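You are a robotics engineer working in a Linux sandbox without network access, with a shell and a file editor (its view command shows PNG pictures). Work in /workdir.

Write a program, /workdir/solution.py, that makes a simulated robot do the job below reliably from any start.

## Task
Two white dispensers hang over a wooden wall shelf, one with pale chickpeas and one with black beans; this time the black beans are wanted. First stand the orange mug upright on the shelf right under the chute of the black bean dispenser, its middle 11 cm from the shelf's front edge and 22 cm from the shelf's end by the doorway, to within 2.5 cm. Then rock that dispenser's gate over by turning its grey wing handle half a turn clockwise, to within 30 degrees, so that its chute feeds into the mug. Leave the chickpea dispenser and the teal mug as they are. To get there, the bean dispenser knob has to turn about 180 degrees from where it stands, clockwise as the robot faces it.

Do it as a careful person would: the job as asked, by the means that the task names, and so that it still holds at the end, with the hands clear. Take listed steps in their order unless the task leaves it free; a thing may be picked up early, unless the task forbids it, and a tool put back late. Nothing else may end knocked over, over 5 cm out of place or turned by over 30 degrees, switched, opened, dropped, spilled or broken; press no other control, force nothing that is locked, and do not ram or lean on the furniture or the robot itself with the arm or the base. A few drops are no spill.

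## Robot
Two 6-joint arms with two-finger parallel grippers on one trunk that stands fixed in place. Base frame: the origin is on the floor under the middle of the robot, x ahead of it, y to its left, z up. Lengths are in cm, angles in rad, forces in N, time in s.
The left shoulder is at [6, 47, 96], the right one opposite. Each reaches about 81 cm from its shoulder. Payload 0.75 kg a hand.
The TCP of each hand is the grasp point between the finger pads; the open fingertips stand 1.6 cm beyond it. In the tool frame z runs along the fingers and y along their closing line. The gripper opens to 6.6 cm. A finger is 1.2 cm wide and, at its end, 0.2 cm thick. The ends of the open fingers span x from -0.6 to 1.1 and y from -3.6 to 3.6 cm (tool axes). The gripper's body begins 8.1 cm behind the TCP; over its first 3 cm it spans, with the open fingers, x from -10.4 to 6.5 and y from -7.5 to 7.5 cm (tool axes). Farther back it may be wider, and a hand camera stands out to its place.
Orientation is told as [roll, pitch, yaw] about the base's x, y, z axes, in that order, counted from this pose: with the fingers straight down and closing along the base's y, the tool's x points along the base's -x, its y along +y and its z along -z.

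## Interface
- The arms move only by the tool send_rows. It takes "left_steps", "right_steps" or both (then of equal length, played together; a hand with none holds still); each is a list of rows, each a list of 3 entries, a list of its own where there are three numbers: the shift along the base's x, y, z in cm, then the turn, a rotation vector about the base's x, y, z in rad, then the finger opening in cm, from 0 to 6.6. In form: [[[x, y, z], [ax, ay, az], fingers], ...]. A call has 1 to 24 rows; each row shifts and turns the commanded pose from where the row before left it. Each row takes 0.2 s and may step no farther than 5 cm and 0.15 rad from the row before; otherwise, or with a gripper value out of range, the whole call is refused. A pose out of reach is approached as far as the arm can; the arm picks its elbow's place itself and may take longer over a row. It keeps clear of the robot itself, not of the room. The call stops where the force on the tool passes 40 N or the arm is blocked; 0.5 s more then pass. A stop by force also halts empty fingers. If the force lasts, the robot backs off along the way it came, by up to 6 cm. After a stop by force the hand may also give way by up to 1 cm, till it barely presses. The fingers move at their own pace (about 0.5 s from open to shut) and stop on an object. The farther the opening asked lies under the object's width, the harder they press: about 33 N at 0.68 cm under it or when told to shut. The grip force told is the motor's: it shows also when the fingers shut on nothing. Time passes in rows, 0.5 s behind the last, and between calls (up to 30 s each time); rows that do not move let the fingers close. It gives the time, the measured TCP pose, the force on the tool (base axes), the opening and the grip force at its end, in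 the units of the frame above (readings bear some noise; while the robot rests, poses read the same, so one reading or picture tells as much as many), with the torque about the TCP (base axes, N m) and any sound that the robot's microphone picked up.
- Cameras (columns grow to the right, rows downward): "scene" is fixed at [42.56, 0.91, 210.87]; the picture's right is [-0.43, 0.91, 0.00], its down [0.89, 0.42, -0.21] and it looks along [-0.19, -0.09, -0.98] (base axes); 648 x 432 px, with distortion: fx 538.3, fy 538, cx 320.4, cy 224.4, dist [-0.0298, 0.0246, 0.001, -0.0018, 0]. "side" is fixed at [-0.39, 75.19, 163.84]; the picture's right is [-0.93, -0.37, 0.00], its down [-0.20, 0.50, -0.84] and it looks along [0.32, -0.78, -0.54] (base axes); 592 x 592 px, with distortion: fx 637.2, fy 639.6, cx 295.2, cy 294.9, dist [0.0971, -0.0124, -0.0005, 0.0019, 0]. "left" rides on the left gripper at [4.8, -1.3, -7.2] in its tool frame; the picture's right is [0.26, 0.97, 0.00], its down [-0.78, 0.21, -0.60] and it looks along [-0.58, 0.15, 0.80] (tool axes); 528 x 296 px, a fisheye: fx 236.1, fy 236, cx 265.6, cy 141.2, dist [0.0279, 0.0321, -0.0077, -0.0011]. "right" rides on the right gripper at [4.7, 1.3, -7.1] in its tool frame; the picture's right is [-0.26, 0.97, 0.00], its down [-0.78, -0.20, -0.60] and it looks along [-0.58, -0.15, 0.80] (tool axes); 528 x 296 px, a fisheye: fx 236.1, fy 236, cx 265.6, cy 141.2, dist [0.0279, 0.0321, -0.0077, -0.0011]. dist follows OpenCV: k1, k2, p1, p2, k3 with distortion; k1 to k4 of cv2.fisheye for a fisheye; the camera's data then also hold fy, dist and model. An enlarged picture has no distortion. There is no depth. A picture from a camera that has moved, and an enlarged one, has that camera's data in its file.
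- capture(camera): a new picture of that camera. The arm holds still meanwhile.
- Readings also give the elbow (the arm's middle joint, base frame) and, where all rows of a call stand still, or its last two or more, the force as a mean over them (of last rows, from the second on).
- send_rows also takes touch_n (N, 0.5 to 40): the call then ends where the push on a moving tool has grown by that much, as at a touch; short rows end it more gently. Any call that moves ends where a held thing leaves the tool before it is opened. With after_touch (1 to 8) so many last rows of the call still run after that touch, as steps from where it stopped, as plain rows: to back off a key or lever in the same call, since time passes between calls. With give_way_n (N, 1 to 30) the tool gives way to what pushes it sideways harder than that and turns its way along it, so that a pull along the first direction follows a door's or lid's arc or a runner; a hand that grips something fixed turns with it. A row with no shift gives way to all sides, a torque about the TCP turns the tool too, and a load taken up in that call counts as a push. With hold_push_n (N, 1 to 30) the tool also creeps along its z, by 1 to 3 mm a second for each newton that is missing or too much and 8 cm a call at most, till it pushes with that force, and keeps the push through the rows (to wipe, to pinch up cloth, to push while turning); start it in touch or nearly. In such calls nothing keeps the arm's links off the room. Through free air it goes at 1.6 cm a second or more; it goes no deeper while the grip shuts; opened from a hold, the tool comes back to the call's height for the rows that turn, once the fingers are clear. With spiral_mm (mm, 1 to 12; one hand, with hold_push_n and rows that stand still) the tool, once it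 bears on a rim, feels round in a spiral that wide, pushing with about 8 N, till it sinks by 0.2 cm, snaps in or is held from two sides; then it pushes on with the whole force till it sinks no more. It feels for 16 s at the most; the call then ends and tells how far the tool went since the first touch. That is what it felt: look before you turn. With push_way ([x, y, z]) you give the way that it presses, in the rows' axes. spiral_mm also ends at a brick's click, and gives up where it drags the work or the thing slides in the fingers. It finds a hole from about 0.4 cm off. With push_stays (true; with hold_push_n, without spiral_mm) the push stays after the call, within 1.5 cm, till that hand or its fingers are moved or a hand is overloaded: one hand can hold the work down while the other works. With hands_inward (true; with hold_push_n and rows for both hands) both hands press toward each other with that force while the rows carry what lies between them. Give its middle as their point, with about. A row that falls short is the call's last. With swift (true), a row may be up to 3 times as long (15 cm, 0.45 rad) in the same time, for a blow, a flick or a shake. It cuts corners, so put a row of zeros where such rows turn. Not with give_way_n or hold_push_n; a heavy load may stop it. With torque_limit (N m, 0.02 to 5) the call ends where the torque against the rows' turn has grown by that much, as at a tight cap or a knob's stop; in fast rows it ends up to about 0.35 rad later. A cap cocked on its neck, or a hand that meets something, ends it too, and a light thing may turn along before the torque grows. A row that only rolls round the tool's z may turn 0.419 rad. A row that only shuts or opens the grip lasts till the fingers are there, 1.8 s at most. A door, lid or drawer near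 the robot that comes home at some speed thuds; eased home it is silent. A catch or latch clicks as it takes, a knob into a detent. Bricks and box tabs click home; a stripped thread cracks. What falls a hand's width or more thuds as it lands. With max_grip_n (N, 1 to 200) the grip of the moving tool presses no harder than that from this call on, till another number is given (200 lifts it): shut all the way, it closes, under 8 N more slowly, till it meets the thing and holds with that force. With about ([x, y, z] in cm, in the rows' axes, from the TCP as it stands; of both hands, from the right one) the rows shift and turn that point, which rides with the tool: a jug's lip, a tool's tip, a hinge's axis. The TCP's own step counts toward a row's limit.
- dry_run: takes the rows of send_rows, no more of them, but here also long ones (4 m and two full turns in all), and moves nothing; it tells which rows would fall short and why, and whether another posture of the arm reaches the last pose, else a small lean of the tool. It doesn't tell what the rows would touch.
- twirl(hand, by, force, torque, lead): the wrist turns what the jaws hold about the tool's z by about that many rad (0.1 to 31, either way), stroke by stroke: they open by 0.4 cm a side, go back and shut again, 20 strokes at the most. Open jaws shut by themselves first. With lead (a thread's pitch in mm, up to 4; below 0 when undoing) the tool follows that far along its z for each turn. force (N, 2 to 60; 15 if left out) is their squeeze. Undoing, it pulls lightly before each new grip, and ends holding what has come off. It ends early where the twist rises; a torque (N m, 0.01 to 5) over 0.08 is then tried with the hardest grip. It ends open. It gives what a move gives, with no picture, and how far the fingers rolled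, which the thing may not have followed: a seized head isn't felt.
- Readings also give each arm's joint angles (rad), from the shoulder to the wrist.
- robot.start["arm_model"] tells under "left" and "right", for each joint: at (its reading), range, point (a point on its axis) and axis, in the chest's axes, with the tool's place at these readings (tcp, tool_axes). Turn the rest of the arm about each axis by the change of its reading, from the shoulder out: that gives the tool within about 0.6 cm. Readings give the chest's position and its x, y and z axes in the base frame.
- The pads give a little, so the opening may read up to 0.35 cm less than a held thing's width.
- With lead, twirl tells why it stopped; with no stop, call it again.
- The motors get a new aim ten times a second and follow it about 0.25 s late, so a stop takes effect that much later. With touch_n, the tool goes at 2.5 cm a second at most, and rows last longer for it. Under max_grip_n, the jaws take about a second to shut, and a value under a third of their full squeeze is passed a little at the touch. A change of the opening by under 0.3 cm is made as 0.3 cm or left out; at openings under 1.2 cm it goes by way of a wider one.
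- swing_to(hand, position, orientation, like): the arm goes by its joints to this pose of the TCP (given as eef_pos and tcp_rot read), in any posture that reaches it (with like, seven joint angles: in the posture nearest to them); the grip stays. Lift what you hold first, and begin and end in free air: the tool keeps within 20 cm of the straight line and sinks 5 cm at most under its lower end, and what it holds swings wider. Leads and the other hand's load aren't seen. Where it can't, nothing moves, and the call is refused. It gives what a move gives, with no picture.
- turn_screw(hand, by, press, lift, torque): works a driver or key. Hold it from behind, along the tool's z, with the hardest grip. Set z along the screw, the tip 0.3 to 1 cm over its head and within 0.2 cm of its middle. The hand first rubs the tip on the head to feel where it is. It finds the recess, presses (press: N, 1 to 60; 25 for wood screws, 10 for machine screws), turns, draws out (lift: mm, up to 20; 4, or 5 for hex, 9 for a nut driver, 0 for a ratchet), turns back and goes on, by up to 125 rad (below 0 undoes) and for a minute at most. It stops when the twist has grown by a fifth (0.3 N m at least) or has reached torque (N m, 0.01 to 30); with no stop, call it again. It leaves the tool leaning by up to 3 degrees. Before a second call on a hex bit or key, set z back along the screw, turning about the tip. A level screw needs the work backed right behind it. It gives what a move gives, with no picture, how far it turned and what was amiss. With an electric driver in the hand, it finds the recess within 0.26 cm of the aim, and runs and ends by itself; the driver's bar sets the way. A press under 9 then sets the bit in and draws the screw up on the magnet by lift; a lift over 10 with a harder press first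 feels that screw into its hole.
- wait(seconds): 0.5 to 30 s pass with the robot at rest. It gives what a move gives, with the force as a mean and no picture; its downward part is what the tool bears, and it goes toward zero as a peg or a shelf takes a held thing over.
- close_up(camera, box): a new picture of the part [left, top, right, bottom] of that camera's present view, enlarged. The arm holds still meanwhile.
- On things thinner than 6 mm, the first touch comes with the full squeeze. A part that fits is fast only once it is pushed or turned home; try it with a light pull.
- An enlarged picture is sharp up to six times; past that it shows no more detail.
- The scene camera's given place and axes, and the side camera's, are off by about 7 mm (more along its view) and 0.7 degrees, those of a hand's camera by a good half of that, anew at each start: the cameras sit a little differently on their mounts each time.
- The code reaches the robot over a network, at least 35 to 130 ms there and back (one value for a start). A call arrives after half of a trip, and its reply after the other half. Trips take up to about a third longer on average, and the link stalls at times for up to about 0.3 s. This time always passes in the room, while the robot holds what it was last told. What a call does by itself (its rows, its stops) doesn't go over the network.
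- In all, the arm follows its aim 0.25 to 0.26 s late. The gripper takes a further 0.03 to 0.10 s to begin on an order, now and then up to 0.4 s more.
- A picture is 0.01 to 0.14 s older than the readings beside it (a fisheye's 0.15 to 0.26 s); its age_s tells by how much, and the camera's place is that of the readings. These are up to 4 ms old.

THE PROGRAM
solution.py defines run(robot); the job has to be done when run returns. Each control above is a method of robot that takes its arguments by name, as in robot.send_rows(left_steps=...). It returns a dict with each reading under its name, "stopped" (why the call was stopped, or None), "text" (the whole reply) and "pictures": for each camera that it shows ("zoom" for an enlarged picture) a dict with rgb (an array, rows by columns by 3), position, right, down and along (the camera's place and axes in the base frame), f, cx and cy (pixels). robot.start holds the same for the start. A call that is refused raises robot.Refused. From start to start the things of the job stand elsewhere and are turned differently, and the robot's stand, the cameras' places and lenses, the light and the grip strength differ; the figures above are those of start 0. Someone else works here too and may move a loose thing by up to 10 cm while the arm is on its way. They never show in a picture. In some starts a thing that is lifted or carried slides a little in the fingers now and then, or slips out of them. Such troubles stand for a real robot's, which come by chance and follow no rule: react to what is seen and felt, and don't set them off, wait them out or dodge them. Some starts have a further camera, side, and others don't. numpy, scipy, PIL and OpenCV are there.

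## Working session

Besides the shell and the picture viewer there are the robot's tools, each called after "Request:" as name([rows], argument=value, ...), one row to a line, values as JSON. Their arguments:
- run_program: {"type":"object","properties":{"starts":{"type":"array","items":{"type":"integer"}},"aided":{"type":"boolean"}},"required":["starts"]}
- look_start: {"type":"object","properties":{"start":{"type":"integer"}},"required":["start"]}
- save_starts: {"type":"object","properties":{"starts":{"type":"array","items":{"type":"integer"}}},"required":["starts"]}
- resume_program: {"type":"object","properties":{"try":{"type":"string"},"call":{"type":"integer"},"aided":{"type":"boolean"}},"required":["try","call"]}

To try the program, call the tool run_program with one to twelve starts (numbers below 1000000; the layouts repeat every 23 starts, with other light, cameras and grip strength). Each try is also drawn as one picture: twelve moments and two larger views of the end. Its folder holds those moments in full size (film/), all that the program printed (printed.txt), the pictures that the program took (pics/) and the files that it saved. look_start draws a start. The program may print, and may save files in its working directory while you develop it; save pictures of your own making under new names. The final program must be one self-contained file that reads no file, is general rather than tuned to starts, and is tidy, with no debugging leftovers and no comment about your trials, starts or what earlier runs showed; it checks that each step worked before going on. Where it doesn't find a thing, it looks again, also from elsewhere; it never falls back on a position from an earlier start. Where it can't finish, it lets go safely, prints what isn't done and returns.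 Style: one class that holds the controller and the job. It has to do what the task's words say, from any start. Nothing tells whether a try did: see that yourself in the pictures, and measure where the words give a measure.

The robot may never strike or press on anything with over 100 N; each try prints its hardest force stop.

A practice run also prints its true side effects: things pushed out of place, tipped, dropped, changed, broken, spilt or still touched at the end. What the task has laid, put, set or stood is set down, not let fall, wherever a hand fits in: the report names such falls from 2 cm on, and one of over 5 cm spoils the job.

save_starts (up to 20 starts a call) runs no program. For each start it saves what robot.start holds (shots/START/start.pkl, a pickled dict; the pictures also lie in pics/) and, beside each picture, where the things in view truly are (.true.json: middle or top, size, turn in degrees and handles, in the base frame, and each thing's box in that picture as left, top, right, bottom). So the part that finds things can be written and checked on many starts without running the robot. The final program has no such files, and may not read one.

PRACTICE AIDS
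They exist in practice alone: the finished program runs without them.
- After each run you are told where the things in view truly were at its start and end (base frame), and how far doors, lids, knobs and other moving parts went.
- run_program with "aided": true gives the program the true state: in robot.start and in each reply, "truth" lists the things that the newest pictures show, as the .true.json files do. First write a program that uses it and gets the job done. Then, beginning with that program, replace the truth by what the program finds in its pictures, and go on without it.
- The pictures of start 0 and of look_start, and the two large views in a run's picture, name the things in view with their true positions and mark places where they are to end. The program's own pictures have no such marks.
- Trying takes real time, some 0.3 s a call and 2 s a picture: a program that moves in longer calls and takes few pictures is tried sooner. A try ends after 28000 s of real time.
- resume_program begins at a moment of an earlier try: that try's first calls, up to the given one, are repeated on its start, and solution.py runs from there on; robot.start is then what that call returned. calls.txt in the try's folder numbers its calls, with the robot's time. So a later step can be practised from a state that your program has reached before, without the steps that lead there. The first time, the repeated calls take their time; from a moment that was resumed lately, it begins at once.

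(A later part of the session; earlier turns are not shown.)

```bash
cd /workdir && sed -n 420,820p main.py
```

```text
    def reset(self, name, value, spread=None):
        slot = SLOT[name]
        self.state[slot] = value
        self.covariance[slot, :] = self.covariance[:, slot] = 0
        self.loosen(name, spread or PRIOR[name])

    def loosen(self, name, spread):
        self.covariance[SLOT[name], SLOT[name]] += np.diag(np.square(spread))

    @staticmethod
    def shelf_pose(state):
        *position, yaw = state[SLOT['shelf']]
        return rigid(spin(Z, yaw), position)

    @staticmethod
    def arm_errors(state, hand):
        """The joints' offsets and the tool's displacement."""
        arm = state[SLOT[hand + '_arm']]
        return arm[:6], rigid(position=arm[6:]) @ nudge(state[SLOT[hand + '_sway']])

    def mug(self, mug='orange'):
        """Where the mug's foot is and which way its handle points."""
        x, y, yaw = self.state[SLOT[mug]]
        return np.array([x, y, 0]), yaw

    def tool(self, joints=None):
        """Where the working hand truly is, now or at these readings."""
        offsets, shift = self.arm_errors(self.state, self.hand)
        joints = self.joints() if joints is None else joints
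        return inv(self.shelf_pose(self.state)) @ tool_pose(self.hand, joints + offsets) @ shift

    def postures(self, hand, pose):
        """The readings at which a hand truly has this pose."""
        offsets, shift = self.arm_errors(self.state, hand)
        return inverse(hand, self.shelf_pose(self.state) @ pose @ inv(shift)) - offsets

    def placings(self, state, view):
        """The pose of each thing in the camera's frame."""
        poses = {'base': np.eye(4), 'shelf': self.shelf_pose(state)}
        for mug in MUGS:
            x, y, yaw = state[SLOT[mug]]
            poses[mug] = poses['shelf'] @ rigid(spin(Z, yaw), (x, y, 0))
        camera = view.pose @ nudge(state[SLOT[view.name]])
        if view.name in SIDE:
            offsets, shift = self.arm_errors(state, view.name)
            poses['fingers'] = tool_pose(view.name, view.joints + offsets) @ shift
            camera = poses['fingers'] @ camera
        to_camera = inv(camera)
        return {thing: to_camera @ pose for thing, pose in poses.items()}

    # ------------------------------------------------------------ Fitting the model to a picture

    def parts(self, thing, view):
        if thing in MUGS:
            return mug_parts(thing) if thing in self.oriented else mug_parts(thing)[:1]
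        return shelf_parts() if thing == 'shelf' else finger_parts(view.opening)

    def outline(self, state, view, things):
        """For each part of the things, the points of its contour that should show as an edge, with their normals."""
        poses, drawn = self.placings(state, view), []
        for thing in things if 'fingers' in things else sorted({*things, *self.placed, 'shelf'}):
            for part in self.parts(thing, view):
                line = contour(view, part.cloud, poses[thing])
                if line:
                    backdrop = np.ptp(part.cloud[:, 1]) > SPACING
                    drawn.append(((backdrop, norm(apply(poses[thing], part.cloud.mean(0)))), thing, part, *line))
        drawn.sort(key=lambda item: item[0], reverse=True)
        pad = 80
        layers = np.zeros(np.add(view.hidden.shape, 2 * pad), np.uint8)
        colours, corner = np.array([-1] + [item[2].colour for item in drawn]), np.array(layers.shape[::-1])
        for layer, (*_, pixels, _) in enumerate(drawn, 1):
            cv2.fillPoly(layers, [np.rint((pixels.clip(-4000, 4000) + pad) * 8).astype(np.int32)], layer, shift=3)
        for layer, (_, thing, part, points, pixels, normals) in enumerate(drawn, 1):
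            if part.fitted and thing in things:
                column, row = np.rint(pixels + pad + np.multiply.outer([-1.5, 2, 4], normals)).astype(int).T
                inner, *outer = layers[row.clip(0, corner[1] - 1), column.clip(0, corner[0] - 1)].T
                keep = ((pixels + pad > 5) & (pixels + pad < corner - 5)).all(1)
                keep &= (inner >= layer) & (colours[inner] == part.colour)
                for behind in outer:
                    is_disc = thing == 'shelf' and part.colour == DARK
                    keep &= (behind < layer) & (colours[behind] == WHITE if is_disc else colours[behind] != part.colour)
                yield thing, part.colour, points[keep], normals[keep]

    def edges(self, state, view, things):
        """The things' edges in the picture, and how their pixels move with the state."""
        names, colours, clouds, normals = zip(*self.outline(state, view, things))

        def seen_at(some_state):
            poses = self.placings(some_state, view)
            return np.vstack([apply(poses[name], cloud) for name, cloud in zip(names, clouds)])

        points, counts = seen_at(state), [len(cloud) for cloud in clouds]
        pixels = project(view, points)
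        slope = np.zeros((*pixels.shape, len(state)))
        for name in SLOT:
            if name in ('shelf', *things) or name.startswith(view.name):
                for i in range(len(state))[SLOT[name]]:
                    slope[..., i] = (project(view, seen_at(state + 1e-4 * np.eye(len(state))[i])) - pixels) / 1e-4
        return Edges(pixels, np.vstack(normals), np.repeat(colours, counts), slope, norm(points, axis=1),
                     np.repeat(names, counts) == things[0])

    def search_edges(self, view, edges, root, offset, scale, first):
        """Sample states round an offset (in spreads; root turns it into a state) for the best contrast at the edges."""
        pick = self.rng.permutation(len(edges.pixels))[:250]
        pixels, normals, colour, slope = (field[pick] for field in edges[:4])
        _, sizes, ways = np.linalg.svd(np.einsum('mi,min->mn', normals, slope @ root), full_matrices=False)
        ways = ways[:max(1, (sizes > 0.4 * len(pick) ** 0.5).sum())]
        slope, mean, spread = slope @ root @ ways.T, np.zeros(len(ways)), np.eye(len(ways)) * scale ** 2
        for count in (2000 if first else 400, 400, 400, 400):
            trials = np.vstack([mean, self.rng.multivariate_normal(mean, spread, count)])
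            shift = np.einsum('mik,tk->tmi', slope, trials)
            reach = np.clip(0.3 * (shift * normals).sum(-1).std(0), 2, 8)[:, None] * normals
            inner, outer = sample(view, colour, pixels + shift - reach), sample(view, colour, pixels + shift + reach)
            contrast = np.tanh(inner - outer)
            score = 60 * np.nansum(contrast, 1) / max(np.isfinite(contrast).sum(1).mean(), 20)
            best = trials[np.argsort(0.5 * np.square(offset + trials @ ways).sum(1) - score)[:30]]
            mean, spread = best[:10].mean(0), 1.3 * np.atleast_2d(np.cov(best.T)) + 1e-8 * np.eye(len(ways))
        return offset + mean @ ways

    @staticmethod
    def measure_edges(view, edges, reach):
        """For each edge point: how far off the picture's edge is, its weight, if it is seen and if it fits."""
        offsets = np.arange(-reach - 1.5, reach + 1.6, 0.5)
        pixels = edges.pixels[:, None] + offsets[:, None] * edges.normals[:, None]
        profile = sample(view, edges.colour[:, None], pixels, smooth=True)
        seen = np.isfinite(profile).all(1)
        drop, offsets = np.nan_to_num(profile[:, :-6] - profile[:, 6:]), offsets[3:-3]
        peak = (drop * np.exp(-0.5 * (offsets / reach) ** 2)).argmax(1)
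        height = drop[np.arange(len(peak)), peak]
        crest = np.maximum(drop - 0.6 * height[:, None], 0) * (np.abs(offsets - offsets[peak, None]) <= 2) + 1e-9
        miss, noise = crest @ offsets / crest.sum(1), np.hypot(0.7, 0.06 * view.picture['f'] / edges.depth)
        weight = seen * np.clip(height - 0.15, 0, 0.5) / 3 / (noise ** 2 + (2 * miss / reach) ** 2)
        return miss, weight, seen, seen & (height > 0.3) & (np.abs(miss) < 2 * noise)

    def study(self, view, *things):
        """Fit the things to a view. The estimate is updated only if the first of them fits well."""
        root, offset = np.linalg.cholesky(self.covariance), np.zeros(len(self.state))
        for scale in (1.2, 0.6, 0.3):
            edges = self.edges(self.state + root @ offset, view, things)
            if len(edges.pixels) < 12:
                return False
            offset = self.search_edges(view, edges, root, offset, scale, first=scale > 1)
        for reach in (5, 4, 3, 3):
            edges = self.edges(self.state + root @ offset, view, things)
            miss, weight, seen, fits = self.measure_edges(view, edges, reach)
            rows = np.einsum('mi,min->mn', edges.normals, edges.slope) @ root
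            gain = inv(np.eye(len(offset)) + rows.T * weight @ rows)
            offset = gain @ (rows.T * weight @ (miss + rows @ offset))
        if fits[edges.first].sum() < max(20, 0.55 * seen[edges.first].sum()):
            return False
        self.state, self.covariance = self.state + root @ offset, root @ gain @ root.T
        return True

    # ------------------------------------------------------------ Finding things

    def masked(self, view):
        """A hand camera's view without the fingers and the dark rim of the lens."""
        row, column = np.indices(view.hidden.shape)
        rim = np.hypot(column - view.picture['cx'], row - view.picture['cy']) > 0.495 * view.hidden.shape[1]
        view.hidden = rim | silhouette(view, finger_parts(view.opening), self.placings(self.state, view)['fingers'])
        return view

    def look(self, camera):
        """A fresh view. A hand camera is first let come to rest and is checked against its fingers."""
        if camera in SIDE:
            self.order(self.robot.wait, seconds=0.5)
        self.order(self.robot.capture, camera=camera)
        view = make_view(camera, self.reading['pictures'][camera], self.reading)
        if camera in SIDE:
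            self.loosen(camera + '_sway', 0.4 * np.array(SWAY))
            self.study(view, 'fingers')
            self.lens[camera] = self.masked(view)
        return view

    def close_ups(self):
        """Enlarged views of the shelf from the fixed cameras that have it in sight."""
        views = []
        for camera in self.fixed:
            whole = make_view(camera, self.robot.start['pictures'][camera], self.reading)
            corners = apply(self.placings(self.state, whole)['shelf'], block((-13, 9), (-18, 52), (0, 26)))
            pixels = project(whole, corners).clip(0, whole.hidden.shape[::-1]).astype(int)
            if np.ptp(pixels, axis=0).min() > 60:
                self.order(self.robot.close_up, camera=camera, box=[*pixels.min(0).tolist(), *pixels.max(0).tolist()])
                views.append(make_view(camera, self.reading['pictures']['zoom'], self.reading))
        return views

    def place_shelf(self, views):
        """Search the room for the shelf with its dispensers."""
        colours, pairs = landmarks()
        spots = grid(np.arange(25, 85, 2), np.arange(-90, 60, 2), [SHELF_HEIGHT])
        yaws = np.radians(np.arange(-90, 91, 5))
        score = np.zeros((len(yaws), len(spots)))
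        for view, (i, yaw) in itertools.product(views, enumerate(yaws)):
            points = apply(self.placings(self.state, view)['base'], (pairs @ spin(Z, yaw).T)[:, None] + spots[:, None])
            inner, outer = sample(view, colours, project(view, points))
            score[i] += np.nansum(np.tanh(inner - outer), 1)
        i, j = np.unravel_index(score.argmax(), score.shape)
        self.reset('shelf', [*spots[j], yaws[i]])
        return any([self.study(view, 'shelf') for view in views]) and self.beans_in_place(views)

    def beans_in_place(self, views):
        """Whether the other dispenser holds something paler and yellower than the one taken for the beans'."""
        fillings, contrasts = grid([-2, 0, 2], [-2, 0, 2], [27, 28]) + np.multiply.outer([[0], [SPACING]], Y), []
        for view in views:
            pixels = project(view, apply(self.placings(self.state, view)['shelf'], fillings))
            beans, chickpeas = sample(view, np.array([[WHITE], [WOOD]]), pixels[:, None])
            contrasts.extend(np.tanh(chickpeas - beans).T)
        return np.nansum(contrasts, 0).min() > 0.15 * max(np.isfinite(contrasts).all(1).sum(), 10)

    def place_mug(self, mug, views):
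        """Search the shelf for a patch of the mug's colour and size; keep the old estimate if there is none."""
        spots = grid(np.arange(-10, 5.1, 0.7), np.arange(-20, 48, 0.7), [4.25])
        score, around = np.zeros(len(spots)), np.radians(np.arange(0, 360, 20))[:, None, None]
        for view in views:
            pose = self.placings(self.state, view)['shelf']
            ray = unit(spots - inv(pose)[:3, 3])
            across = unit(np.cross(ray, Z))
            up = np.cross(across, ray)
            up *= 4.25 * np.abs(up[:, 2:]) + 4.4 * np.abs(ray[:, 2:])
            ring = 4.4 * across * np.cos(around) + up * np.sin(around)
            for size, weight in ((0.3, 0.5), (0.6, 1), (0.85, 1), (1.3, -1)):
                score += weight * np.maximum(tinted(view, mug, apply(pose, spots + size * ring)), 0).mean(0)
        if score.max() < 0.4:
            return False
        before = self.state.copy(), self.covariance.copy(), set(self.oriented)
        self.reset(mug, [*spots[score.argmax(), :2], 0])
        self.oriented.discard(mug)
        if not any([self.study(view, mug) for view in views]):
            self.state, self.covariance, self.oriented = before
            return False
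        self.placed.add(mug)
        return True

    def handle_evidence(self, mug, views):
        """Directions all round the mug, from the one believed on, and the share of a handle that shows in each."""
        spot, yaw = self.mug(mug)
        yaws, score = yaw + np.radians(np.arange(0, 360, 6)), np.zeros(60)
        for view in views:
            poses, tint = self.placings(self.state, view), view.maps[COLOUR[mug]]
            body = silhouette(view, mug_parts(mug)[:1], poses[mug])
            clear = ~(view.hidden | silhouette(view, shelf_parts()[2:], poses['shelf']))
            lines = np.rint(project(view, apply(poses['shelf'] @ rigid(spin(Z, yaws), spot), HANDLE))).astype(np.int32)
            width, blank = round(view.picture['f'] / norm(poses[mug][:3, 3])), np.zeros(tint.shape, np.uint8)
            masks = np.array([cv2.polylines(blank.copy(), [line], False, 1, width) for line in lines]) > 0
            inside, around = tint[clear & body], tint[clear & ~body & masks.any(0)]
            if min(len(inside), len(around)) >= 10:
                ground = np.percentile(around, 80)
                like = np.tanh(6 * ((tint - ground) / max(np.median(inside) - ground, 0.5) - 0.3)) * (clear & ~body)
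                votes = np.maximum(like, 0.3 * like)
                score += np.array([votes[mask].sum() for mask in masks]) / max(masks.sum((1, 2)).max(), 10 * width)
        return yaws, (2 * score + np.roll(score, 1) + np.roll(score, -1)) / 4

    def orient_mug(self, mug, views):
        yaws, score = self.handle_evidence(mug, views)
        if score.max() < 0.2:
            return False
        self.oriented.add(mug)
        self.reset(mug, [*self.mug(mug)[0][:2], yaws[score.argmax()]], [0.8, 0.8, 0.15])
        for view in views:
            self.study(view, mug)
        return True

    def follow_mug(self, mug, views):
        """Refine a mug's estimate. Tells whether the views show the mug and its handle about where they were."""
        self.loosen(mug, [0.3, 0.3, 0.025])
        if mug not in self.oriented or not self.study(views[-1], mug, 'shelf'):
            return False
        _, score = self.handle_evidence(mug, views)
        return score[0] > max(score.max(), 0) - 0.2

    def observe(self, mug, views):
        """Follow a mug, or else search for it. Tells whether it was seen and its handle is known."""
        return self.follow_mug(mug, views) or self.place_mug(mug, views) and self.orient_mug(mug, views)

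    def forget_mug(self):
        self.placed.discard('orange')
        self.oriented.discard('orange')

    def in_sight(self, hand, poses, points):
        """The share of the points that a hand's camera would see from each of these poses."""
        view = self.lens[hand]
        return np.isfinite(sample(view, WHITE, project(view, apply(inv(poses @ view.pose), points)))).mean(-1)

    def mug_points(self):
        """Points that a good view of the orange mug takes in."""
        spot, yaw = self.mug()
        points = np.vstack([drum((5, 0), (5, 9))[::4], grid([8.4], [-1.2, 1.2], [2, 4.5, 7])])
        return apply(rigid(spin(Z, yaw), spot), points)

    # ------------------------------------------------------------ Clearances

    def distance(self, points, mugs=('teal',)):
        """Distance to the furniture and to these mugs, allowing for what isn't known of them."""
        gaps = [to_furniture(points)]
        for mug in mugs:
            spot, yaw = self.mug(mug)
            if mug in self.oriented:
                gaps += [to_drum(points, spot, 4.5, (0, 8.5)),
                         to_drum(points, spot + 6.4 * heading(yaw), 1.8, (1.5, 7.7))]
            elif mug in self.placed:
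                gaps += [to_drum(points, spot, 8.2, (0, 8.5))]
            elif mug == 'orange':
                gaps += [to_box(points, (-14, 9), (-22, 50), (0, 8.5))]
        return np.min(gaps, 0)

    def hand_room(self, poses, opening, mugs=('teal',)):
        centres, radii = hand_balls(opening)
        return (self.distance(apply(poses, centres), mugs) - radii).min(-1)

    def mug_room(self, spots, yaws):
        body, handle = spots + 7.2 * Z, spots + 6.7 * heading(yaws) + 5 * Z
        return np.minimum(self.distance(body) - 4.5, self.distance(handle) - 1.5)

    def arm_room(self, joints):
        """How clear the working arm is of the room and of the robot's trunk in these postures."""
        shelf, poses, (centres, radii) = self.shelf_pose(self.state), self.tool(joints), hand_balls(self.opening)
        elbow, wrist, _ = forward(self.hand, joints)
        forearm = np.stack([elbow + share * (wrist - elbow) for share in np.linspace(0, 0.9, 6)], -2)
        balls = apply(shelf @ poses, centres)
        trunk = np.minimum(to_box(balls, (-25, 20), (-62, 62), (0, 84)),
                           to_drum(balls, shoulder(self.hand), 9, (0, 104)))
        return np.min([self.hand_room(poses, self.opening, MUGS), (trunk - radii).min(-1),
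                       self.distance(apply(inv(shelf), forearm), MUGS).min(-1) - 4.5], 0)

    # ------------------------------------------------------------ Planning

    def options(self, spots, steps, azimuths):
        """For each hold, hand and branch: the (spot, azimuth) pairs that it reaches and the costs between them.

        Spot 0 is where the mug stands and spot 1 is the goal, where only the handle can be held.
        """
        for hold in HOLDS:
            places = np.repeat(spots[:, None], len(azimuths), 1)
            places[1] -= BULGE / 2 * heading(azimuths + hold.bearing * STEP)
            pose = holding(hold, places, azimuths)
            poses = np.array([pose, rigid(position=LIFT * Z) @ pose, drawn_back(pose, 5)])
            joints = np.array([self.postures(hand, poses) for hand in SIDE])
            able = usable(joints, 0.02).all(2) & (np.ptp(joints, axis=2).max(-1) < 1.2)
            able[:, :, 1] &= hold.by_handle
            some, tight = able.any((0, 1)), np.full(places.shape[:2], np.inf)
            tight[some] = tightness(self.hand_room(poses[:, some], hold.opening).min(0))
            bearings = [hold.bearing] if hold.by_handle else range(hold.bearing + 3, hold.bearing + 22)
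            for (h, hand), branch in itertools.product(enumerate(SIDE), (0, 1)):
                s, a = np.nonzero(able[h, branch] & np.isfinite(tight))
                if len(s):
                    q = joints[h, branch, 0, s, a]
                    strain = tight[s, a] + stretch(q) + 2 * ~usable(q)
                    costs = (1 + hold.risk + 0.15 * self.failures[hold] ** 2 + strain[:, None] + strain
                             + 0.02 * np.abs(a[:, None] - a) + 0.005 * norm(spots[s, None] - spots[s], axis=-1))
                    costs[np.abs(q[:, None] - q).max(-1) > 2.2] = np.inf
                    ends = np.c_[places[s, a, :2], azimuths[a]]
                    for bearing in bearings:
                        yield (hand, branch, hold), s, (steps[a] + bearing) % 24, ends, costs

    def stages(self):
        """The grips open from where the mug stands, cheapest first, each costed all the way to the goal."""
        here, yaw = self.mug()
        now, steps = round(yaw / STEP), np.arange(-8, 9)
        spots = np.vstack([here, GOAL, grid([FRONT, -1.5], np.arange(-8, 21, 4), [0])])
        options = list(self.options(spots, steps, yaw + (steps - now) * STEP))
        free = self.mug_room(np.repeat(spots[:, None], 24, 1), yaw + (np.arange(24) - now) * STEP) > 1.5
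        free[0] = False
        remaining = np.full(free.shape, np.inf)      # cost to the goal, by spot and direction of the handle
        remaining[1] = 0
        for _ in range(3):
            later = np.where(free, remaining, np.inf)
            for _, s, direction, _, costs in options:
                np.minimum.at(remaining, (s, direction), (costs + later[s, direction]).min(1))
        later, stages = np.where(free, remaining, np.inf), []
        for grip, s, direction, ends, costs in options:
            for start in np.flatnonzero((s == 0) & (direction == now % 24)):
                total = costs[start] + later[s, direction] + 0.4 * (grip[0] != self.hand)
                stages += [Stage(total[end], *grip, ends[start], ends[end])
                           for end in np.argsort(total)[:6] if np.isfinite(total[end])]
        return sorted(stages, key=lambda stage: stage.cost)

    def carriage(self, stage, leeway=0.0):
        """The roomiest way to carry out a stage, as rows of (x, y, azimuth), and the cost of its tightest part.

        A leeway of 1 uses up the margin that the plan leaves for a grip that turns out a little different.
        """
        start, end, ways = stage.start, stage.end, []
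        for slide, swivel, pull in itertools.product(((0, 1), (0.33, 0.67)), ((0.33, 0.67), (0, 1), (0, 0), (1, 1)),
                                                     (0, 0.5, 1)):
            via = start + np.c_[slide, slide, swivel] * (end - start)
            via[:, 0] += pull * np.minimum(FRONT - via[:, 0], 0)
            knots = np.vstack([start, via, end])
            ways.append([np.interp(np.linspace(0, 3, 19), range(4), column) for column in knots.T])
        ways = np.swapaxes(ways, 1, 2)
        spots, azimuths = ways * [1, 1, 0], ways[..., 2]
        poses = holding(stage.hold, spots + LIFT * Z, azimuths)
        joints = self.postures(stage.hand, poses)[stage.branch]
        mug_room = self.mug_room(spots, self.mug()[1] + azimuths - start[2])
        smooth = np.abs(np.diff(joints, axis=1)).max((1, 2)) < 0.7 + 0.2 * leeway
        clear = mug_room.min(1) > min(1.5, mug_room[0, 0] - 0.1) - 0.3 * leeway
        able = usable(joints, -0.05 * leeway).all(1) & smooth & clear
        if not able.any():
            return None, np.inf
        room = np.minimum(self.hand_room(poses[able], 1.0), ROOM + 1)
        best = (room.min(1) + 0.1 * room.mean(1) - 0.01 * norm(np.diff(spots[able], axis=1), axis=-1).sum(1)).argmax()
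```

```bash
cd /workdir && sed -n 820,1200p main.py
```

```text
        best = (room.min(1) + 0.1 * room.mean(1) - 0.01 * norm(np.diff(spots[able], axis=1), axis=-1).sum(1)).argmax()
        return ways[able][best], tightness(room[best].min())

    def plan(self):
        """The next stage on the cheapest way to the goal."""
        best, lowest = None, np.inf
        for stage in self.stages()[:150]:
            if stage.cost < lowest:
                cost = stage.cost + 0.5 * self.carriage(stage)[1]
                if cost < lowest:
                    best, lowest = stage, cost
        if best is None:
            raise RuntimeError('no grip gets the mug from where it stands to the chute')
        return best

    def viewpoint(self, tried):
        """A new posture in free air that sees the dispensers and the mug; if a mug is missing, a part of the shelf."""
        span = ((-15, 45), (25, 48), (-18, 10))[len(tried) % 3]
        points = self.mug_points() if self.placed == set(MUGS) else grid([-9, 4], np.linspace(*span, 12), [4])
        count, uniform, y = 4000, self.rng.uniform, points[:, 1].mean()
        targets = np.c_[np.full(count, -3), uniform(-4, 4, count) + uniform(0, 1, count) * y, uniform(12, 28, count)]
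        poses = aim(targets, uniform(-0.9, 0.9, count), uniform(1.0, 1.65, count), np.pi)
        poses, dispenser = drawn_back(poses, uniform(12, 26, count)), grid([-4.5, 8], [-4, 4], [15, 24])
        worth = sum(weight * self.in_sight(self.hand, poses, some)
                    for weight, some in ((2, points), (1, dispenser), (0.5, dispenser + SPACING * Y)))
        joints = self.postures(self.hand, poses)
        worth -= 0.02 * norm(poses[:, :3, 3] - [-4, y / 2, 12], axis=1)
        worth = worth - 0.08 * np.abs(joints - self.joints()).sum(-1) - stretch(joints)
        for posture in tried:
            worth -= np.maximum(0, 1 - np.abs(joints - posture).sum(-1) / 1.6)
        able = usable(joints)
        joints = joints[able][np.argsort(-worth[able])[:300]]
        joints = joints[self.arm_room(joints) > 7]
        if not len(joints):
            raise RuntimeError('the arm has no free place to look from')
        return joints[0]

    def plan_turn(self):
        """Hand, branch and poses of the stroke that turns the wing handle farthest toward the half turn."""
        angles, leans = np.linspace(self.turned, np.pi, 37), np.radians([0, -6, 6, -12, 12])
        best, highest = None, -np.inf
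        for hand, regrip, azimuth, pitch in itertools.product(SIDE, (0, np.pi), leans, leans):
            poses = about_wing(angles) @ aim(WING, azimuth, np.pi / 2 + pitch, regrip)
            before = drawn_back(poses[0], 6)
            joints = self.postures(hand, np.array([before, drawn_back(poses[0], 3), *poses]))
            able = usable(joints, 0.04)[:, 1:] & (np.abs(np.diff(joints, axis=1)).max(-1) < 0.6) & usable(joints[:, :1])
            for branch, count in enumerate(able.cumprod(1).sum(1) - 1):
                if count > 6:
                    worth = (3 * angles[count - 1] + 2 * self.in_sight(hand, before, self.mug_points())
                             - 4 * np.hypot(azimuth, pitch) - 2 * stretch(joints[branch, 2])
                             - 0.6 * (hand != self.hand))
                    if worth > highest:
                        best, highest = (hand, branch, poses[:count]), worth
        if best is None:
            raise RuntimeError('no arm reaches the wing handle')
        return best

    # ------------------------------------------------------------ Moving the working arm

    def joints(self):
        return joints_of(self.reading, self.hand)

    def play(self):
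        """How far each joint's command has to be ahead, either way, before the joint follows against its friction."""
        reach = norm((forward(self.hand, self.joints())[1] - shoulder(self.hand))[:2])
        return np.array([2, 3.5 + 0.35 * reach, 7, 2, 3, 2]) / 1000

    def order(self, control, **arguments):
        """Call a control and keep its readings. Tells why it was stopped, if it was."""
        before, self.reading = self.reading, {**self.reading, **control(**arguments)}
        if self.hand:
            moved, play = self.joints() - joints_of(before, self.hand), self.play()
            self.lead = np.where(np.abs(moved) > 0.004, np.sign(moved) * play, (self.lead - moved).clip(-play, play))
            self.lead *= not self.reading['stopped']
        return self.reading['stopped']

    def width(self):
        return self.reading[self.hand + '_grip_width']

    def grip(self, opening):
        if opening != self.opening:
            self.opening = opening
            for _ in range(3):
                if not self.order(self.robot.send_rows, **{self.hand + '_steps': [[[0, 0, 0], [0, 0, 0], opening]]}):
                    break

    def send(self, rows, **options):
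        for first in range(0, len(rows), 24):
            if self.order(self.robot.send_rows, **{self.hand + '_steps': rows[first:first + 24]}, **options):
                raise RuntimeError(self.reading['stopped'])

    def rows(self, start, end, fewest=4):
        """Rows from one posture to another. They ease in and out, so that the soft joints don't overshoot."""
        count = fewest + int(np.abs(end - start) @ [2, 2, 1.5, 1, 1, 1] / 0.07)
        shares = (1 - np.cos(np.linspace(0, np.pi, count + 1)[:, None])) / 2
        poses = tool_pose(self.hand, start + shares * (end - start))
        return [[shift.tolist(), twist.tolist(), self.opening] for shift, twist in map(difference, poses, poses[1:])]

    def posture_for(self, pose):
        return min(self.postures(self.hand, pose), key=lambda posture: np.abs(posture - self.joints()).sum())

    def move(self, pose):
        """Take up the joints' play first, so that they all start together, then go to the pose."""
        start, end = self.joints(), self.posture_for(pose)
        lead = np.where(np.abs(end - start) > 0.002, np.sign(end - start) * self.play(), self.lead)
        rows = self.rows(start, start + lead - self.lead, fewest=1) + self.rows(start, end)
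        self.lead = lead + end - start
        self.send(rows)

    def miss(self, pose):
        shift, twist = difference(self.tool(), pose)
        return norm(shift) + 5 * norm(twist)

    def glide(self, pose, stride=2.5):
        """Go straight to a pose in strides, each of which makes up for what the soft joints lagged."""
        start, count = self.tool(), int(self.miss(pose) / stride) + 1
        for share in np.arange(1, count + 1) / count:
            self.move(between(start, pose, share))
        if self.miss(pose) > 0.45:
            self.move(pose)

    def level(self, height, undershoot):
        """Bring the hand to a height in small steps. A stop means that it has met something and goes no farther."""
        with suppress(RuntimeError):
            for _ in range(6):
                above = self.tool()[2, 3] - height
                if -undershoot < above < 0.15:
                    break
                self.move(rigid(position=-np.clip(above, -0.7, 0.7) * Z) @ self.tool())

    def withdraw(self):
        """Draw the open fingers straight back; go on if the joints' friction reads as a force and stops them."""
        clear = drawn_back(self.tool(), 6)
        for _ in range(3):
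            with suppress(RuntimeError):
                return self.glide(clear, 1.6)
        raise RuntimeError('the hand could not draw back')

    def route(self, start, goal):
        """Postures that lead from one to another by straight joint moves: the least detour that keeps to free air."""
        ramp, line = np.linspace(-0.5, 16, 45), np.linspace(start, goal, 4)
        first, last = self.arm_room(np.array([start, goal]))
        needed = np.minimum(7, np.minimum(first + ramp, last + ramp[::-1]))

        def crowding(route):
            lack = needed - self.arm_room(np.vstack([np.linspace(*leg, 15) for leg in zip(route, route[1:])]))
            return max(lack.max(), 0) + np.maximum(lack, 0).mean()

        best, lowest = line, crowding(line)
        if lowest == 0:
            return [start, goal]
        for scatter in np.geomspace(0.8, 0.05, 300):
            route, detour = best.copy(), self.rng.normal(0, [0.7, 0.5, 0.5, 1, 1, 1], (2, 6))
            route[1:3] = np.clip(best[1:3] + scatter * (detour + (line - best)[1:3]), LOW + 0.1, HIGH - 0.1)
            cost = crowding(route) + 0.5 * norm(route - line)
            if cost < lowest:
                best, lowest = route, cost
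        if crowding(best) > 4:
            raise RuntimeError('the arm has no free way')
        return best

    def swing(self, goal):
        """Go to a posture, in hops short enough to keep to the route."""
        route = self.route(self.joints(), goal)
        for start, end in zip(route, route[1:]):
            hops = int(np.abs((end - start) * [2, 2, 2, 1, 1, 0.5]).max() / 1.3) + 1
            for joints in np.linspace(start, end, hops + 1)[1:]:
                pose = tool_pose(self.hand, joints)
                angles = Rotation.from_matrix(pose[:3, :3] @ DOWN).as_euler('xyz')
                try:
                    if self.order(self.robot.swing_to, hand=self.hand, position=pose[:3, 3].tolist(),
                                  orientation=angles.tolist(), like=np.insert(joints, 2, 0).tolist()):
                        raise RuntimeError(self.reading['stopped'])
                except self.robot.Refused:
                    self.send(self.rows(self.joints(), joints))
        self.reset(self.hand + '_sway', 0)

    def use(self, hand):
        """Make this the working hand, or none; the other one goes back to where it began."""
        if self.hand not in (None, hand):
            self.grip(OPEN)
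            self.swing(self.home[self.hand])
        self.hand = hand

    # ------------------------------------------------------------ The job

    def find_scene(self):
        """Find the shelf and the mugs with the fixed cameras; if need be, turn the hands' cameras up and inward too."""
        for up, inward in ((0, 0), (0.14, 0.14), (0, -0.06)):
            if inward:
                turns = {hand: 7 * [[0, -up, 0]] + 7 * [[0, 0, inward * side]] for hand, side in SIDE.items()}
                self.order(self.robot.send_rows,
                           **{hand + '_steps': [[[0, 0, 0], turn, OPEN] for turn in turns[hand]] for hand in SIDE})
            if self.place_shelf([self.look(camera) for camera in [*self.fixed, *(SIDE if inward else ())]]):
                break
        else:
            raise RuntimeError('the shelf with the dispensers was not found')
        views = [view for view in self.close_ups() if self.study(view, 'shelf')]
        for mug in MUGS if views else ():
            self.observe(mug, views)

    def survey(self, hand):
        """Look from one free place after another until the arm is calibrated and both mugs are seen."""
        self.use(hand)
        self.grip(OPEN)
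        tried = []
        for _ in range(6):
            tried.append(self.viewpoint(tried))
            self.swing(tried[-1])
            view = self.look(hand)
            if not self.study(view, 'shelf'):
                self.reset(hand + '_arm', 0)
                self.sightings[hand] = 0
                continue
            self.sightings[hand] += 1
            self.observe('teal', [view])
            if self.observe('orange', [view]) or self.observe('orange', [*self.close_ups(), view]):
                if self.sightings[hand] >= 2 and ('teal' in self.placed or len(tried) >= 4):
                    return
        raise RuntimeError('the orange mug and its handle were not seen')

    def find_mug(self):
        """Survey with the working hand, or else the nearer one; after a survey in vain, with the other."""
        front = apply(self.shelf_pose(self.state), np.array([-30, 8, 0]))
        hand = min(SIDE, key=lambda hand: (self.failures[hand], hand != self.hand, norm(shoulder(hand) - front)))
        self.failures[hand] += 1
        self.survey(hand)
        self.failures['left'] = self.failures['right'] = 0

    def mug_at_goal(self):
        """Whether the mug's axis and the middle of its whole outline are both well within the tolerance."""
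        spot, yaw = self.mug()
        off = max(norm(spot - GOAL), norm(spot + BULGE * heading(yaw) - GOAL))
        return 'orange' in self.oriented and off < (2.3 if self.turned else 1.9)

    def approach(self, stage):
        """Swing to a place well short of the grip from which the camera sees the mug. Gives the strides still to go."""
        near = drawn_back(holding(stage.hold, stage.start * [1, 1, 0], stage.start[2]), 4.5)
        up, back, tilt = grid([-3, 0, 2, 4, 6], [2, 5, 8], [-0.15, 0, 0.25]).T
        poses = near @ rigid(spin(Y, tilt), np.c_[up, 0 * up, -back])
        joints, last = (self.postures(self.hand, some)[stage.branch] for some in (poses, near))
        self.grip(OPEN)
        halfway = self.hand_room(self.tool((joints + last) / 2), stage.hold.opening, MUGS)
        worth = (3 * self.in_sight(self.hand, poses, self.mug_points()) + np.minimum(self.arm_room(joints), 4)
                 + np.minimum(halfway, ROOM) + 0.2 * back - 0.5 * np.abs(joints - last).sum(1) - 9 * ~usable(joints))
        self.swing(joints[worth.argmax()])
        return int(self.miss(near) / 2.5) + 1

    def close_in(self, stage, strides):
        """Bring the open fingers round the mug, with a look before each stride. Gives the stage as it truly starts."""
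        hold, (planned_spot, planned_yaw) = stage.hold, self.mug()
        for back, left in [(4.5, left) for left in range(strides, 0, -1)] + [(2.2, 1), (0, 1)]:
            seen = self.follow_mug('orange', [self.look(self.hand)])
            spot, yaw = self.mug()
            if not seen or norm(spot - planned_spot) > 1.5 or abs(wrapped(yaw - planned_yaw)) > STEP:
                raise RuntimeError('the mug is not where it was')
            azimuth = stage.start[2] + wrapped(yaw - planned_yaw) * hold.by_handle
            self.grip(hold.opening)
            self.glide(between(self.tool(), drawn_back(holding(hold, spot, azimuth), back), 1 / left), 1.2 + back / 2)
        return stage._replace(start=np.r_[spot[:2], azimuth])

    def carry(self, stage):
        """Grip the mug, lift it and carry it low over the shelf."""
        way, _ = self.carriage(stage, leeway=1)
        if way is None:
            raise RuntimeError('there is no way to carry the mug')
        self.grip(0)
        if not (0.6 if stage.hold.by_handle else 0.1) < self.width() < 1.7:
            raise RuntimeError('the fingers missed the mug')
        poses = holding(stage.hold, way * [1, 1, 0] + LIFT * Z, way[:, 2])
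        for pose in poses[::2]:
            self.glide(pose)
        self.reset('orange', [*way[-1, :2], self.mug()[1] + way[-1, 2] - way[0, 2]], [0.8, 0.8, 0.2])

    def release(self, hold):
        """Stand the mug, if it is held, on the shelf. The open fingers sink a little, clear of the handle's top."""
        if not self.opening and self.width() > 0.1:
            height = holding(hold, GOAL, 0.0)[2, 3]
            self.level(height, undershoot=np.inf)
            self.grip(hold.opening)
            self.level(height - 0.4, undershoot=0.3)
        self.grip(max(self.opening, hold.opening))
        self.withdraw()

    def move_mug(self):
        """Do the next stage toward the chute, or first calibrate the arm that it needs."""
        stage = self.plan()
        if self.sightings[stage.hand] < 2:
            self.survey(stage.hand)
            return
        self.use(stage.hand)
        strides = self.approach(stage)
        try:
            self.carry(self.close_in(stage, strides))
        except RuntimeError:
            self.failures[stage.hold] += 1
            raise
        finally:
            self.release(stage.hold)
        self.grip(OPEN)
        if not self.follow_mug('orange', [self.look(self.hand)]):
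            self.forget_mug()

    def turn_wing(self):
        """Grip the wing handle, make sure that the mug stands under the chute, and turn."""
        hand, branch, poses = self.plan_turn()
        if self.sightings[hand] < 2:
            self.survey(hand)
            return
        self.use(hand)
        self.grip(OPEN)
        self.swing(self.postures(hand, drawn_back(poses[0], 6))[branch])
        try:
            for back in (3, 0):
                if not self.study(self.look(hand), 'shelf'):
                    raise RuntimeError('the dispenser is not where it was expected')
                self.glide(drawn_back(poses[0], back), 1.6)
            view = self.look(hand)
            seen = self.observe('orange', [view]) or self.observe('orange', [*self.close_ups(), view])
            if not (seen and self.mug_at_goal()):
                raise RuntimeError('the mug is not under the chute')
            self.grip(0)
            self.stroke(self.turned + norm(difference(poses[0], poses[-1])[1]))
        finally:
            self.grip(OPEN)
            self.withdraw()
        self.survey(hand)

    def stroke(self, goal):
        """Turn the gripped wing on to this angle. The hand gives way, so that the wing's own axis leads it."""
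        for _ in range(10):
            if not 0.6 < self.width() < 1.7:
                raise RuntimeError('the wing handle is not between the fingers')
            if goal - self.turned < 0.05:
                return
            start = self.tool()
            rows = self.rows(self.joints(), self.posture_for(about_wing(min(goal - self.turned, 2 * STEP)) @ start))
            try:
                self.send([[[0, 0, 0], twist, 0] for _, twist, _ in rows], give_way_n=3)
            finally:
                self.turned += difference(start, self.tool())[1][0] * (self.width() > 0.6)

    def work(self):
        self.find_scene()
        for _ in range(ROUNDS):
            try:
                if 'orange' not in self.oriented:
                    self.find_mug()
                elif not self.mug_at_goal():
                    self.move_mug()
                elif self.turned < TURN_ENOUGH:
                    self.turn_wing()
                else:
                    return
            except RuntimeError as trouble:
                print(f'Looking again: {trouble}.')
                self.forget_mug()

    def run(self):
        try:
            self.work()
            self.use(None)
        except (RuntimeError, self.robot.Refused) as trouble:
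            print(f'Stopped: {trouble}.')
        if not self.mug_at_goal():
            print('Not done: the orange mug is not known to stand under the bean chute.')
        if self.turned < TURN_ENOUGH:
            print(f'Not done: the wing handle has turned {np.degrees(self.turned):.0f} of 180 degrees.')


def run(robot):
    BeanJob(robot).run()
```

```bash
cd /workdir && cat t24.py && python t24.py 028 && python t24.py 027 && cat dev.py && cat ev.py && ls
```

```text
import re,glob,sys,numpy as np
V=lambda s:np.array(s.split(),float)
for f in sorted(sum((glob.glob(f'/workdir/runs/{a}*/log.txt') for a in sys.argv[1:]),[])):
    took=None
    for l in open(f):
        m=re.search(r'took \[(.*?)\] \S+ (\S+) (\S+) (\S+)>(\S+)@(\S+),(\S+) w (\S+)',l)
        if m: took=m;low=[];wd=[];sk=[];rel=False
        elif took and not rel and ' move ' in l:
            a,b=map(V,re.findall(r'\[(.*?)\]',l));w=float(l.split()[-1])
            if abs(a[:2]).max()<.005: (low if w<2 else sk).append(f'{a[2]:.1f}({b[2]:+.1f})')
            elif w>2: wd.append(f'{-b[2]:+.1f}')
        elif took and 'released' in l: rel=True
        elif took and rel and re.search('(follow|observe) orange True',l):
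            p=V(re.search(r'\[(.*?)\]',l)[1]);s=V(took[1]);e=np.array([float(took[6]),float(took[7]),s[2]+float(took[5])-float(took[4])]);d=p-e
            print(f[14:-8].replace('start',''),took[3],' '.join(low),'| sink',' '.join(sk),'| rise',' '.join(wd[:2]),'off',d.round(1));took=None
028_17 rim-90/45f -0.7(-0.2) -0.7(-0.2) -0.3(-0.5) -0.5(-0.5) -0.5(-0.4) -0.4(-0.3) | sink -0.7(-0.2) -0.2(-0.2) -0.2(-0.2) -0.2(-0.1) | rise -1.5 -0.9 off [ -1.2  -0.9 -14.5]
028_17 h-60/62n -0.7(+0.0) -0.5(-0.4) -0.4(-0.2) -0.2(+0.1) | sink  | rise +0.3 +0.1 off [0.2 0.1 1.6]
028_202 rim-90/45f -0.7(+0.3) -0.7(-0.6) -0.6(-0.6) -0.6(-0.5) -0.5(-0.6) -0.6(-0.5) | sink -0.7(-0.3) -0.5(-0.5) -0.5(-0.5) -0.5(-0.5) -0.5(-0.5) -0.5(-0.6) | rise -2.8 -2.2 off [-1.  -1.  -4.7]
028_202 h-75/62n -0.7(+0.1) -0.7(-0.4) -0.4(+0.1) | sink -0.3(+0.2) | rise +0.1 +0.2 off [-0.1  0.2  5.2]
028_204 h-75/70f -0.7(+0.5) -0.3(-0.1) | sink -0.4(-0.1) | rise +0.6 +0.2 off [-0.5 -0.3  0.6]
028_205 h-75/70f -0.7(+0.1) -0.7(+0.0) | sink -0.5(+0.4) 0.4(-0.8) -0.7(+0.5) 0.4(-0.2) -0.2(-0.1) | rise -0.1 +0.2 off [-1.2 -0.1 -5.9]
028_206 h-60/70f -0.7(-0.5) -0.7(-0.5) -0.7(-0.4) -0.7(-0.2) -0.2(-0.1) | sink 0.7(+0.3) 0.7(-0.1) | rise +0.1 -0.0 off [-0.9  0.1 -4.3]
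028_208 h-60/62n -0.7(-0.0) -0.7(-0.3) -0.3(-0.0) | sink -0.2(+0.4) 0.4(+0.0) | rise +0.2 +0.1 off [ 0.2 -0.   9.1]
028_218 h-60/70f -0.7(+0.8) -0.2(-0.2) -0.2(-0.2) -0.2(-0.1) | sink -0.6(-0.1) | rise +0.1 +0.3 off [-0.5 -0.1 -0.8]
028_222 h-90/70f -0.7(-0.2) -0.7(-0.0) -0.3(+0.1) | sink -0.3(+0.0) | rise +0.2 +0.1 off [-0.2 -0.  -0. ]
028_222 h-75/70f -0.7(+0.4) | sink -0.5(+0.4) 0.4(+0.1) | rise +0.9 +0.4 off [-0.5  0.2 -0.8]
027_200 h-30/62n -0.7(+0.3) -0.5(-0.3) -0.3(-0.2) -0.2(+0.2) | sink  | rise -0.1 +0.2 off [0.4 0.6 2.5]
027_201 h-45/62n -0.7(+0.0) -0.7(-0.1) -0.2(-0.2) -0.2(-0.0) | sink  | rise +0.1 +0.0 off [0.1 0.2 0.3]
027_202 rim-90/45f -0.7(-0.1) -0.7(-0.3) -0.5(-0.5) -0.5(-0.6) -0.6(-0.6) -0.6(-0.5) | sink  | rise -1.4 -0.7 off [  0.3  -0.5 -12.1]
027_202 h-60/62n -0.7(-0.2) -0.7(-0.1) -0.2(-0.1) | sink  | rise -0.1 +0.1 off [0.1 0.1 0.5]
027_203 h-75/62n -0.7(+0.1) -0.6(-0.1) | sink  | rise +0.1 -0.1 off [ 0.1  0.3 14.2]
027_204 h-75/70f -0.7(+0.5) -0.2(-0.1) | sink  | rise +0.6 +0.2 off [-2.8  0.8 28.4]
027_204 h-15/55f -0.7(-0.2) -0.7(+0.3) | sink  | rise +0.3 +0.2 off [ 0.   0.6 -0.1]
027_205 rim-90/45f  | sink  | rise -2.9 -0.4 off [  5.8  -2.4 -30.3]
027_205 rim-90/45f -0.7(+0.1) -0.7(+0.1) -0.2(-0.3) -0.3(-0.3) -0.3(-0.3) -0.3(-0.3) | sink  | rise -0.5 -0.3 off [-0.   0.  -3.2]
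027_205 h-75/70f -0.7(+0.2) -0.5(-0.0) | sink  | rise +0.2 +0.2 off [ 0.5  0.  -1.4]
027_206 h-60/70f -0.7(-0.6) -0.7(-0.6) -0.7(-0.3) -0.7(-0.3) -0.4(-0.2) -0.2(+0.0) | sink  | rise -1.7 -0.3 off [-1.6  0.  -2.7]
027_206 h-30/55f -0.7(+0.1) -0.7(-0.1) -0.3(+0.0) | sink  | rise +0.1 +0.2 off [-0.3  0.2 -0.4]
027_207 h-45/70f -0.7(+0.2) -0.4(+0.0) | sink  | rise +0.5 -0.1 off [-0.2  0.4 -0.1]
027_208 h-60/62n  | sink  | rise +0.3 +0.1 off [-5.4 15.7  0.9]
027_208 h-75/62n -0.7(+0.1) -0.7(-0.1) -0.2(-0.1) -0.1(-0.1) | sink  | rise -0.1 -0.0 off [-0.4  0.5  3.1]
027_209 rim90/15f -0.7(-0.2) -0.7(+0.1) | sink  | rise +0.0 +0.0 off [-0.1  0.6  5. ]
027_209 h-30/70f -0.7(-0.6) -0.7(-0.1) -0.7(-0.2) -0.3(-0.3) -0.3(-0.1) | sink  | rise -0.1 +0.1 off [-0.6 -0.  -4.1]
027_210 h-60/62n -0.7(-0.2) -0.7(+0.1) -0.3(-0.1) | sink  | rise +0.1 -0.0 off [0.3 0.  2.2]
027_211 h-75/70f -0.7(+0.1) -0.7(-0.1) | sink  | rise +0.1 +0.2 off [-0.6  0.2 -1.9]


# ---- dev hooks
import time
np.set_printoptions(precision=2,suppress=True,linewidth=200)
def overlay(view, dbg, text='', size=(528,296)):
    im = (255 * (view.picture['rgb'][:, :, ::-1] / 255.) ** .6).astype(np.uint8)
    im[view.hidden] = im[view.hidden] * .7 + np.array([60, 0, 40])
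    sc=min(size[0]/im.shape[1],size[1]/im.shape[0]); im = cv2.resize(im, None, fx=sc, fy=sc, interpolation=cv2.INTER_AREA)
    if dbg:
        for p, s, g in zip(dbg[0].pixels, dbg[1][2], dbg[1][3]):
            c = tuple(np.rint(((p + .5) * sc - .5) * 8).astype(int)); cv2.circle(im, c, 8, (0, 255, 0) if g else (0, 0, 255) if s else (255, 128, 0), -1, cv2.LINE_AA, 3)
    cv2.putText(im, text, (5, 18), 0, .55, (0, 255, 255), 2)
    return im
def sheet(ims, cols, out):
    if not ims: return
    h = max(i.shape[0] for i in ims); w = max(i.shape[1] for i in ims); c = np.zeros((h * -(-len(ims) // cols), w * cols, 3), np.uint8)
    for k, i in enumerate(ims): c[k // cols * h:k // cols * h + i.shape[0], k % cols * w:k % cols * w + i.shape[1]] = i
    cv2.imwrite(out, c)
def tell(st):
    h = st.hold
    return f"{st.cost:.1f} {st.hand[0].upper()}{st.branch} {'h' if h.by_handle else 'rim'}{h.bearing * 15 - 180 * h.by_handle}/{np.degrees(h.pitch):.0f}{'f' if h.roll else 'n'} {np.degrees(st.start[2]):.0f}>{np.degrees(st.end[2]):.0f}@{st.end[0]:.0f},{st.end[1]:.0f}"
class Dev(BeanJob):
    def __init__(s,robot):
        s.moves=[];s.ims=[];s.lines=[];s.dbg=None;s.low=9;s.fmax=0
        BeanJob.__init__(s,robot)
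    def log(s,*a,loud=False):
        t=' '.join(str(k) for k in a);s.lines.append(f"{s.reading['time']:.0f}s "+t)
        if loud: print(t)
    def m(s,mug='orange'): return str(s.state[SLOT[mug]]*[1,1,57.3])+('' if mug in s.oriented else '?' if mug in s.placed else '??')
    def measure_edges(s,view,edges,reach):
        r=BeanJob.measure_edges(view,edges,reach);s.dbg=edges,r;return r
    def study(s,view,*things):
        s.dbg=None;ok=BeanJob.study(s,view,*things)
        q=f"{s.dbg[1][3][s.dbg[0].first].sum()}/{s.dbg[1][2][s.dbg[0].first].sum()}" if s.dbg else '-'
        if things!=('fingers',) or not ok:
            s.log(f'  #{len(s.ims)} study',view.name,*things,q,'ok' if ok else 'FAIL',s.m(things[0]) if things[0] in MUGS else s.state[SLOT['shelf']])
            s.ims.append(overlay(view,s.dbg,f'{len(s.ims)} {things[0]} {q} {"" if ok else "FAIL"}'))
        return ok
    def observe(s,mug,views):
        r=BeanJob.observe(s,mug,views);s.log(' observe',mug,r,s.m(mug));return r
    def follow_mug(s,mug,views):
        r=BeanJob.follow_mug(s,mug,views);s.log(' follow',mug,r,s.m(mug));return r
    def handle_evidence(s,mug,views):
        y,c=BeanJob.handle_evidence(s,mug,views);s.log('   evidence',mug,f'{c[0]:.2f} max {c.max():.2f} at {np.degrees(y[c.argmax()])%360:.0f}');return y,c
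    def order(s,control,**a):
        try: r=BeanJob.order(s,control,**a)
        except Exception as e: s.log('REFUSED',e,s.joints(),np.array(a.get('like',[])),loud=True);raise
        if r: s.log('STOP',r,loud=True)
        if s.hand and 'camera' not in a:
            room=float(s.hand_room(s.tool(),s.width()))
            if not s.at_wing: s.low=min(s.low,room)
            s.fmax=max(s.fmax,norm(s.reading[s.hand+'_contact_force']))
        return r
    at_wing=False
    def plan(s):
        t=time.process_time();st=BeanJob.plan(s);s.log('plan',s.m(),tell(st),f'{time.process_time()-t:.0f}s');return st
    def survey(s,h): s.log('survey',h);BeanJob.survey(s,h)
    def close_in(s,stage,n):
        s.low=9;s.fmax=0;s.st=stage;return BeanJob.close_in(s,stage,n)
    st=None
    def grip(s,o):
        BeanJob.grip(s,o)
        if o==0 and s.st: s.log('took',s.m(),tell(s.st),'w',s.width(),f'room {s.low:.1f} F {s.fmax:.0f}',loud=True);s.low=9;s.fmax=0;s.st=None
    def release(s,hold):
        s.st=None;w=s.width();BeanJob.release(s,hold);s.log('  released w',w,f'room {s.low:.1f} F {s.fmax:.0f}',loud=True)
    def move(s,pose):
        a=s.tool();q=s.joints();e=s.posture_for(pose);l=s.lead.copy();pl=s.play();BeanJob.move(s,pose);s.moves.append((q,e,l,pl,s.joints(),s.opening,s.reading['time']));sh,tw=difference(s.tool(),pose);s.log('    move',(pose-a)[:3,3],'miss',sh,f'{np.degrees(norm(tw)):.1f}','w',s.width())
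    def plan_turn(s):
        r=BeanJob.plan_turn(s);s.log('turn plan',r[0],r[1],len(r[2]),r[2][0][:3,2],s.postures(r[0],r[2][[0,-1]])[r[1]]);return r
    def send(s,rows,**o):
        BeanJob.send(s,rows,**o)
        if len(rows)>10 and not s.at_wing: s.log('   rows end q',s.joints())
        if s.at_wing: s.log('   wing w',s.width(),'F',s.reading[s.hand+'_contact_force'],'T',s.reading[s.hand+'_torque'],'tcp',s.tool()[:3,3],'q',s.joints())
    def stroke(s,twist):
        s.at_wing=True;s.fmax=0;s.log('wing',s.hand,s.m(),'w',s.width(),s.tool()[:3,3],loud=True)
        try: BeanJob.stroke(s,twist)
        finally: s.at_wing=False;s.log(f'  turned {np.degrees(s.turned):.0f} w',s.width(),f'F {s.fmax:.0f}',loud=True)
def run(robot):
    b=Dev(robot)
    try: b.run()
    finally:
        b.log('end',b.m(),'teal',b.m('teal'),f"{b.reading['time']:.0f}s cpu {time.process_time():.0f}",loud=True)
        import pickle;pickle.dump(b.moves,open('moves.pkl','wb'))
        open('log.txt','w').write('\n'.join(b.lines)+'\n')
        for k in range(0,len(b.ims),16): sheet(b.ims[k:k+16],4,f'dbg{k//16}.jpg')
import sys,re,glob
for d in sorted(sum((glob.glob(f'/workdir/runs/{a}*') for a in sys.argv[2:]),[])):
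    print('==',d)
    for l in open(d+'/log.txt'):
        if re.search(sys.argv[1],l): print(l.rstrip()[:200])
cov2.pkl
cover.pkl
dev.py
e7.py
e8.py
e9.py
ev.py
lib.py
main.py
mk.sh
off.py
old
pics
runs
shots
solution.py
src
start0
t10.py
t11.py
t12.py
t13.py
t14.py
t15.py
t16.py
t17.py
t18.py
t19.py
t20.py
t21.py
t22.py
t23.py
t24.py
t8.py
t9.py
v
```

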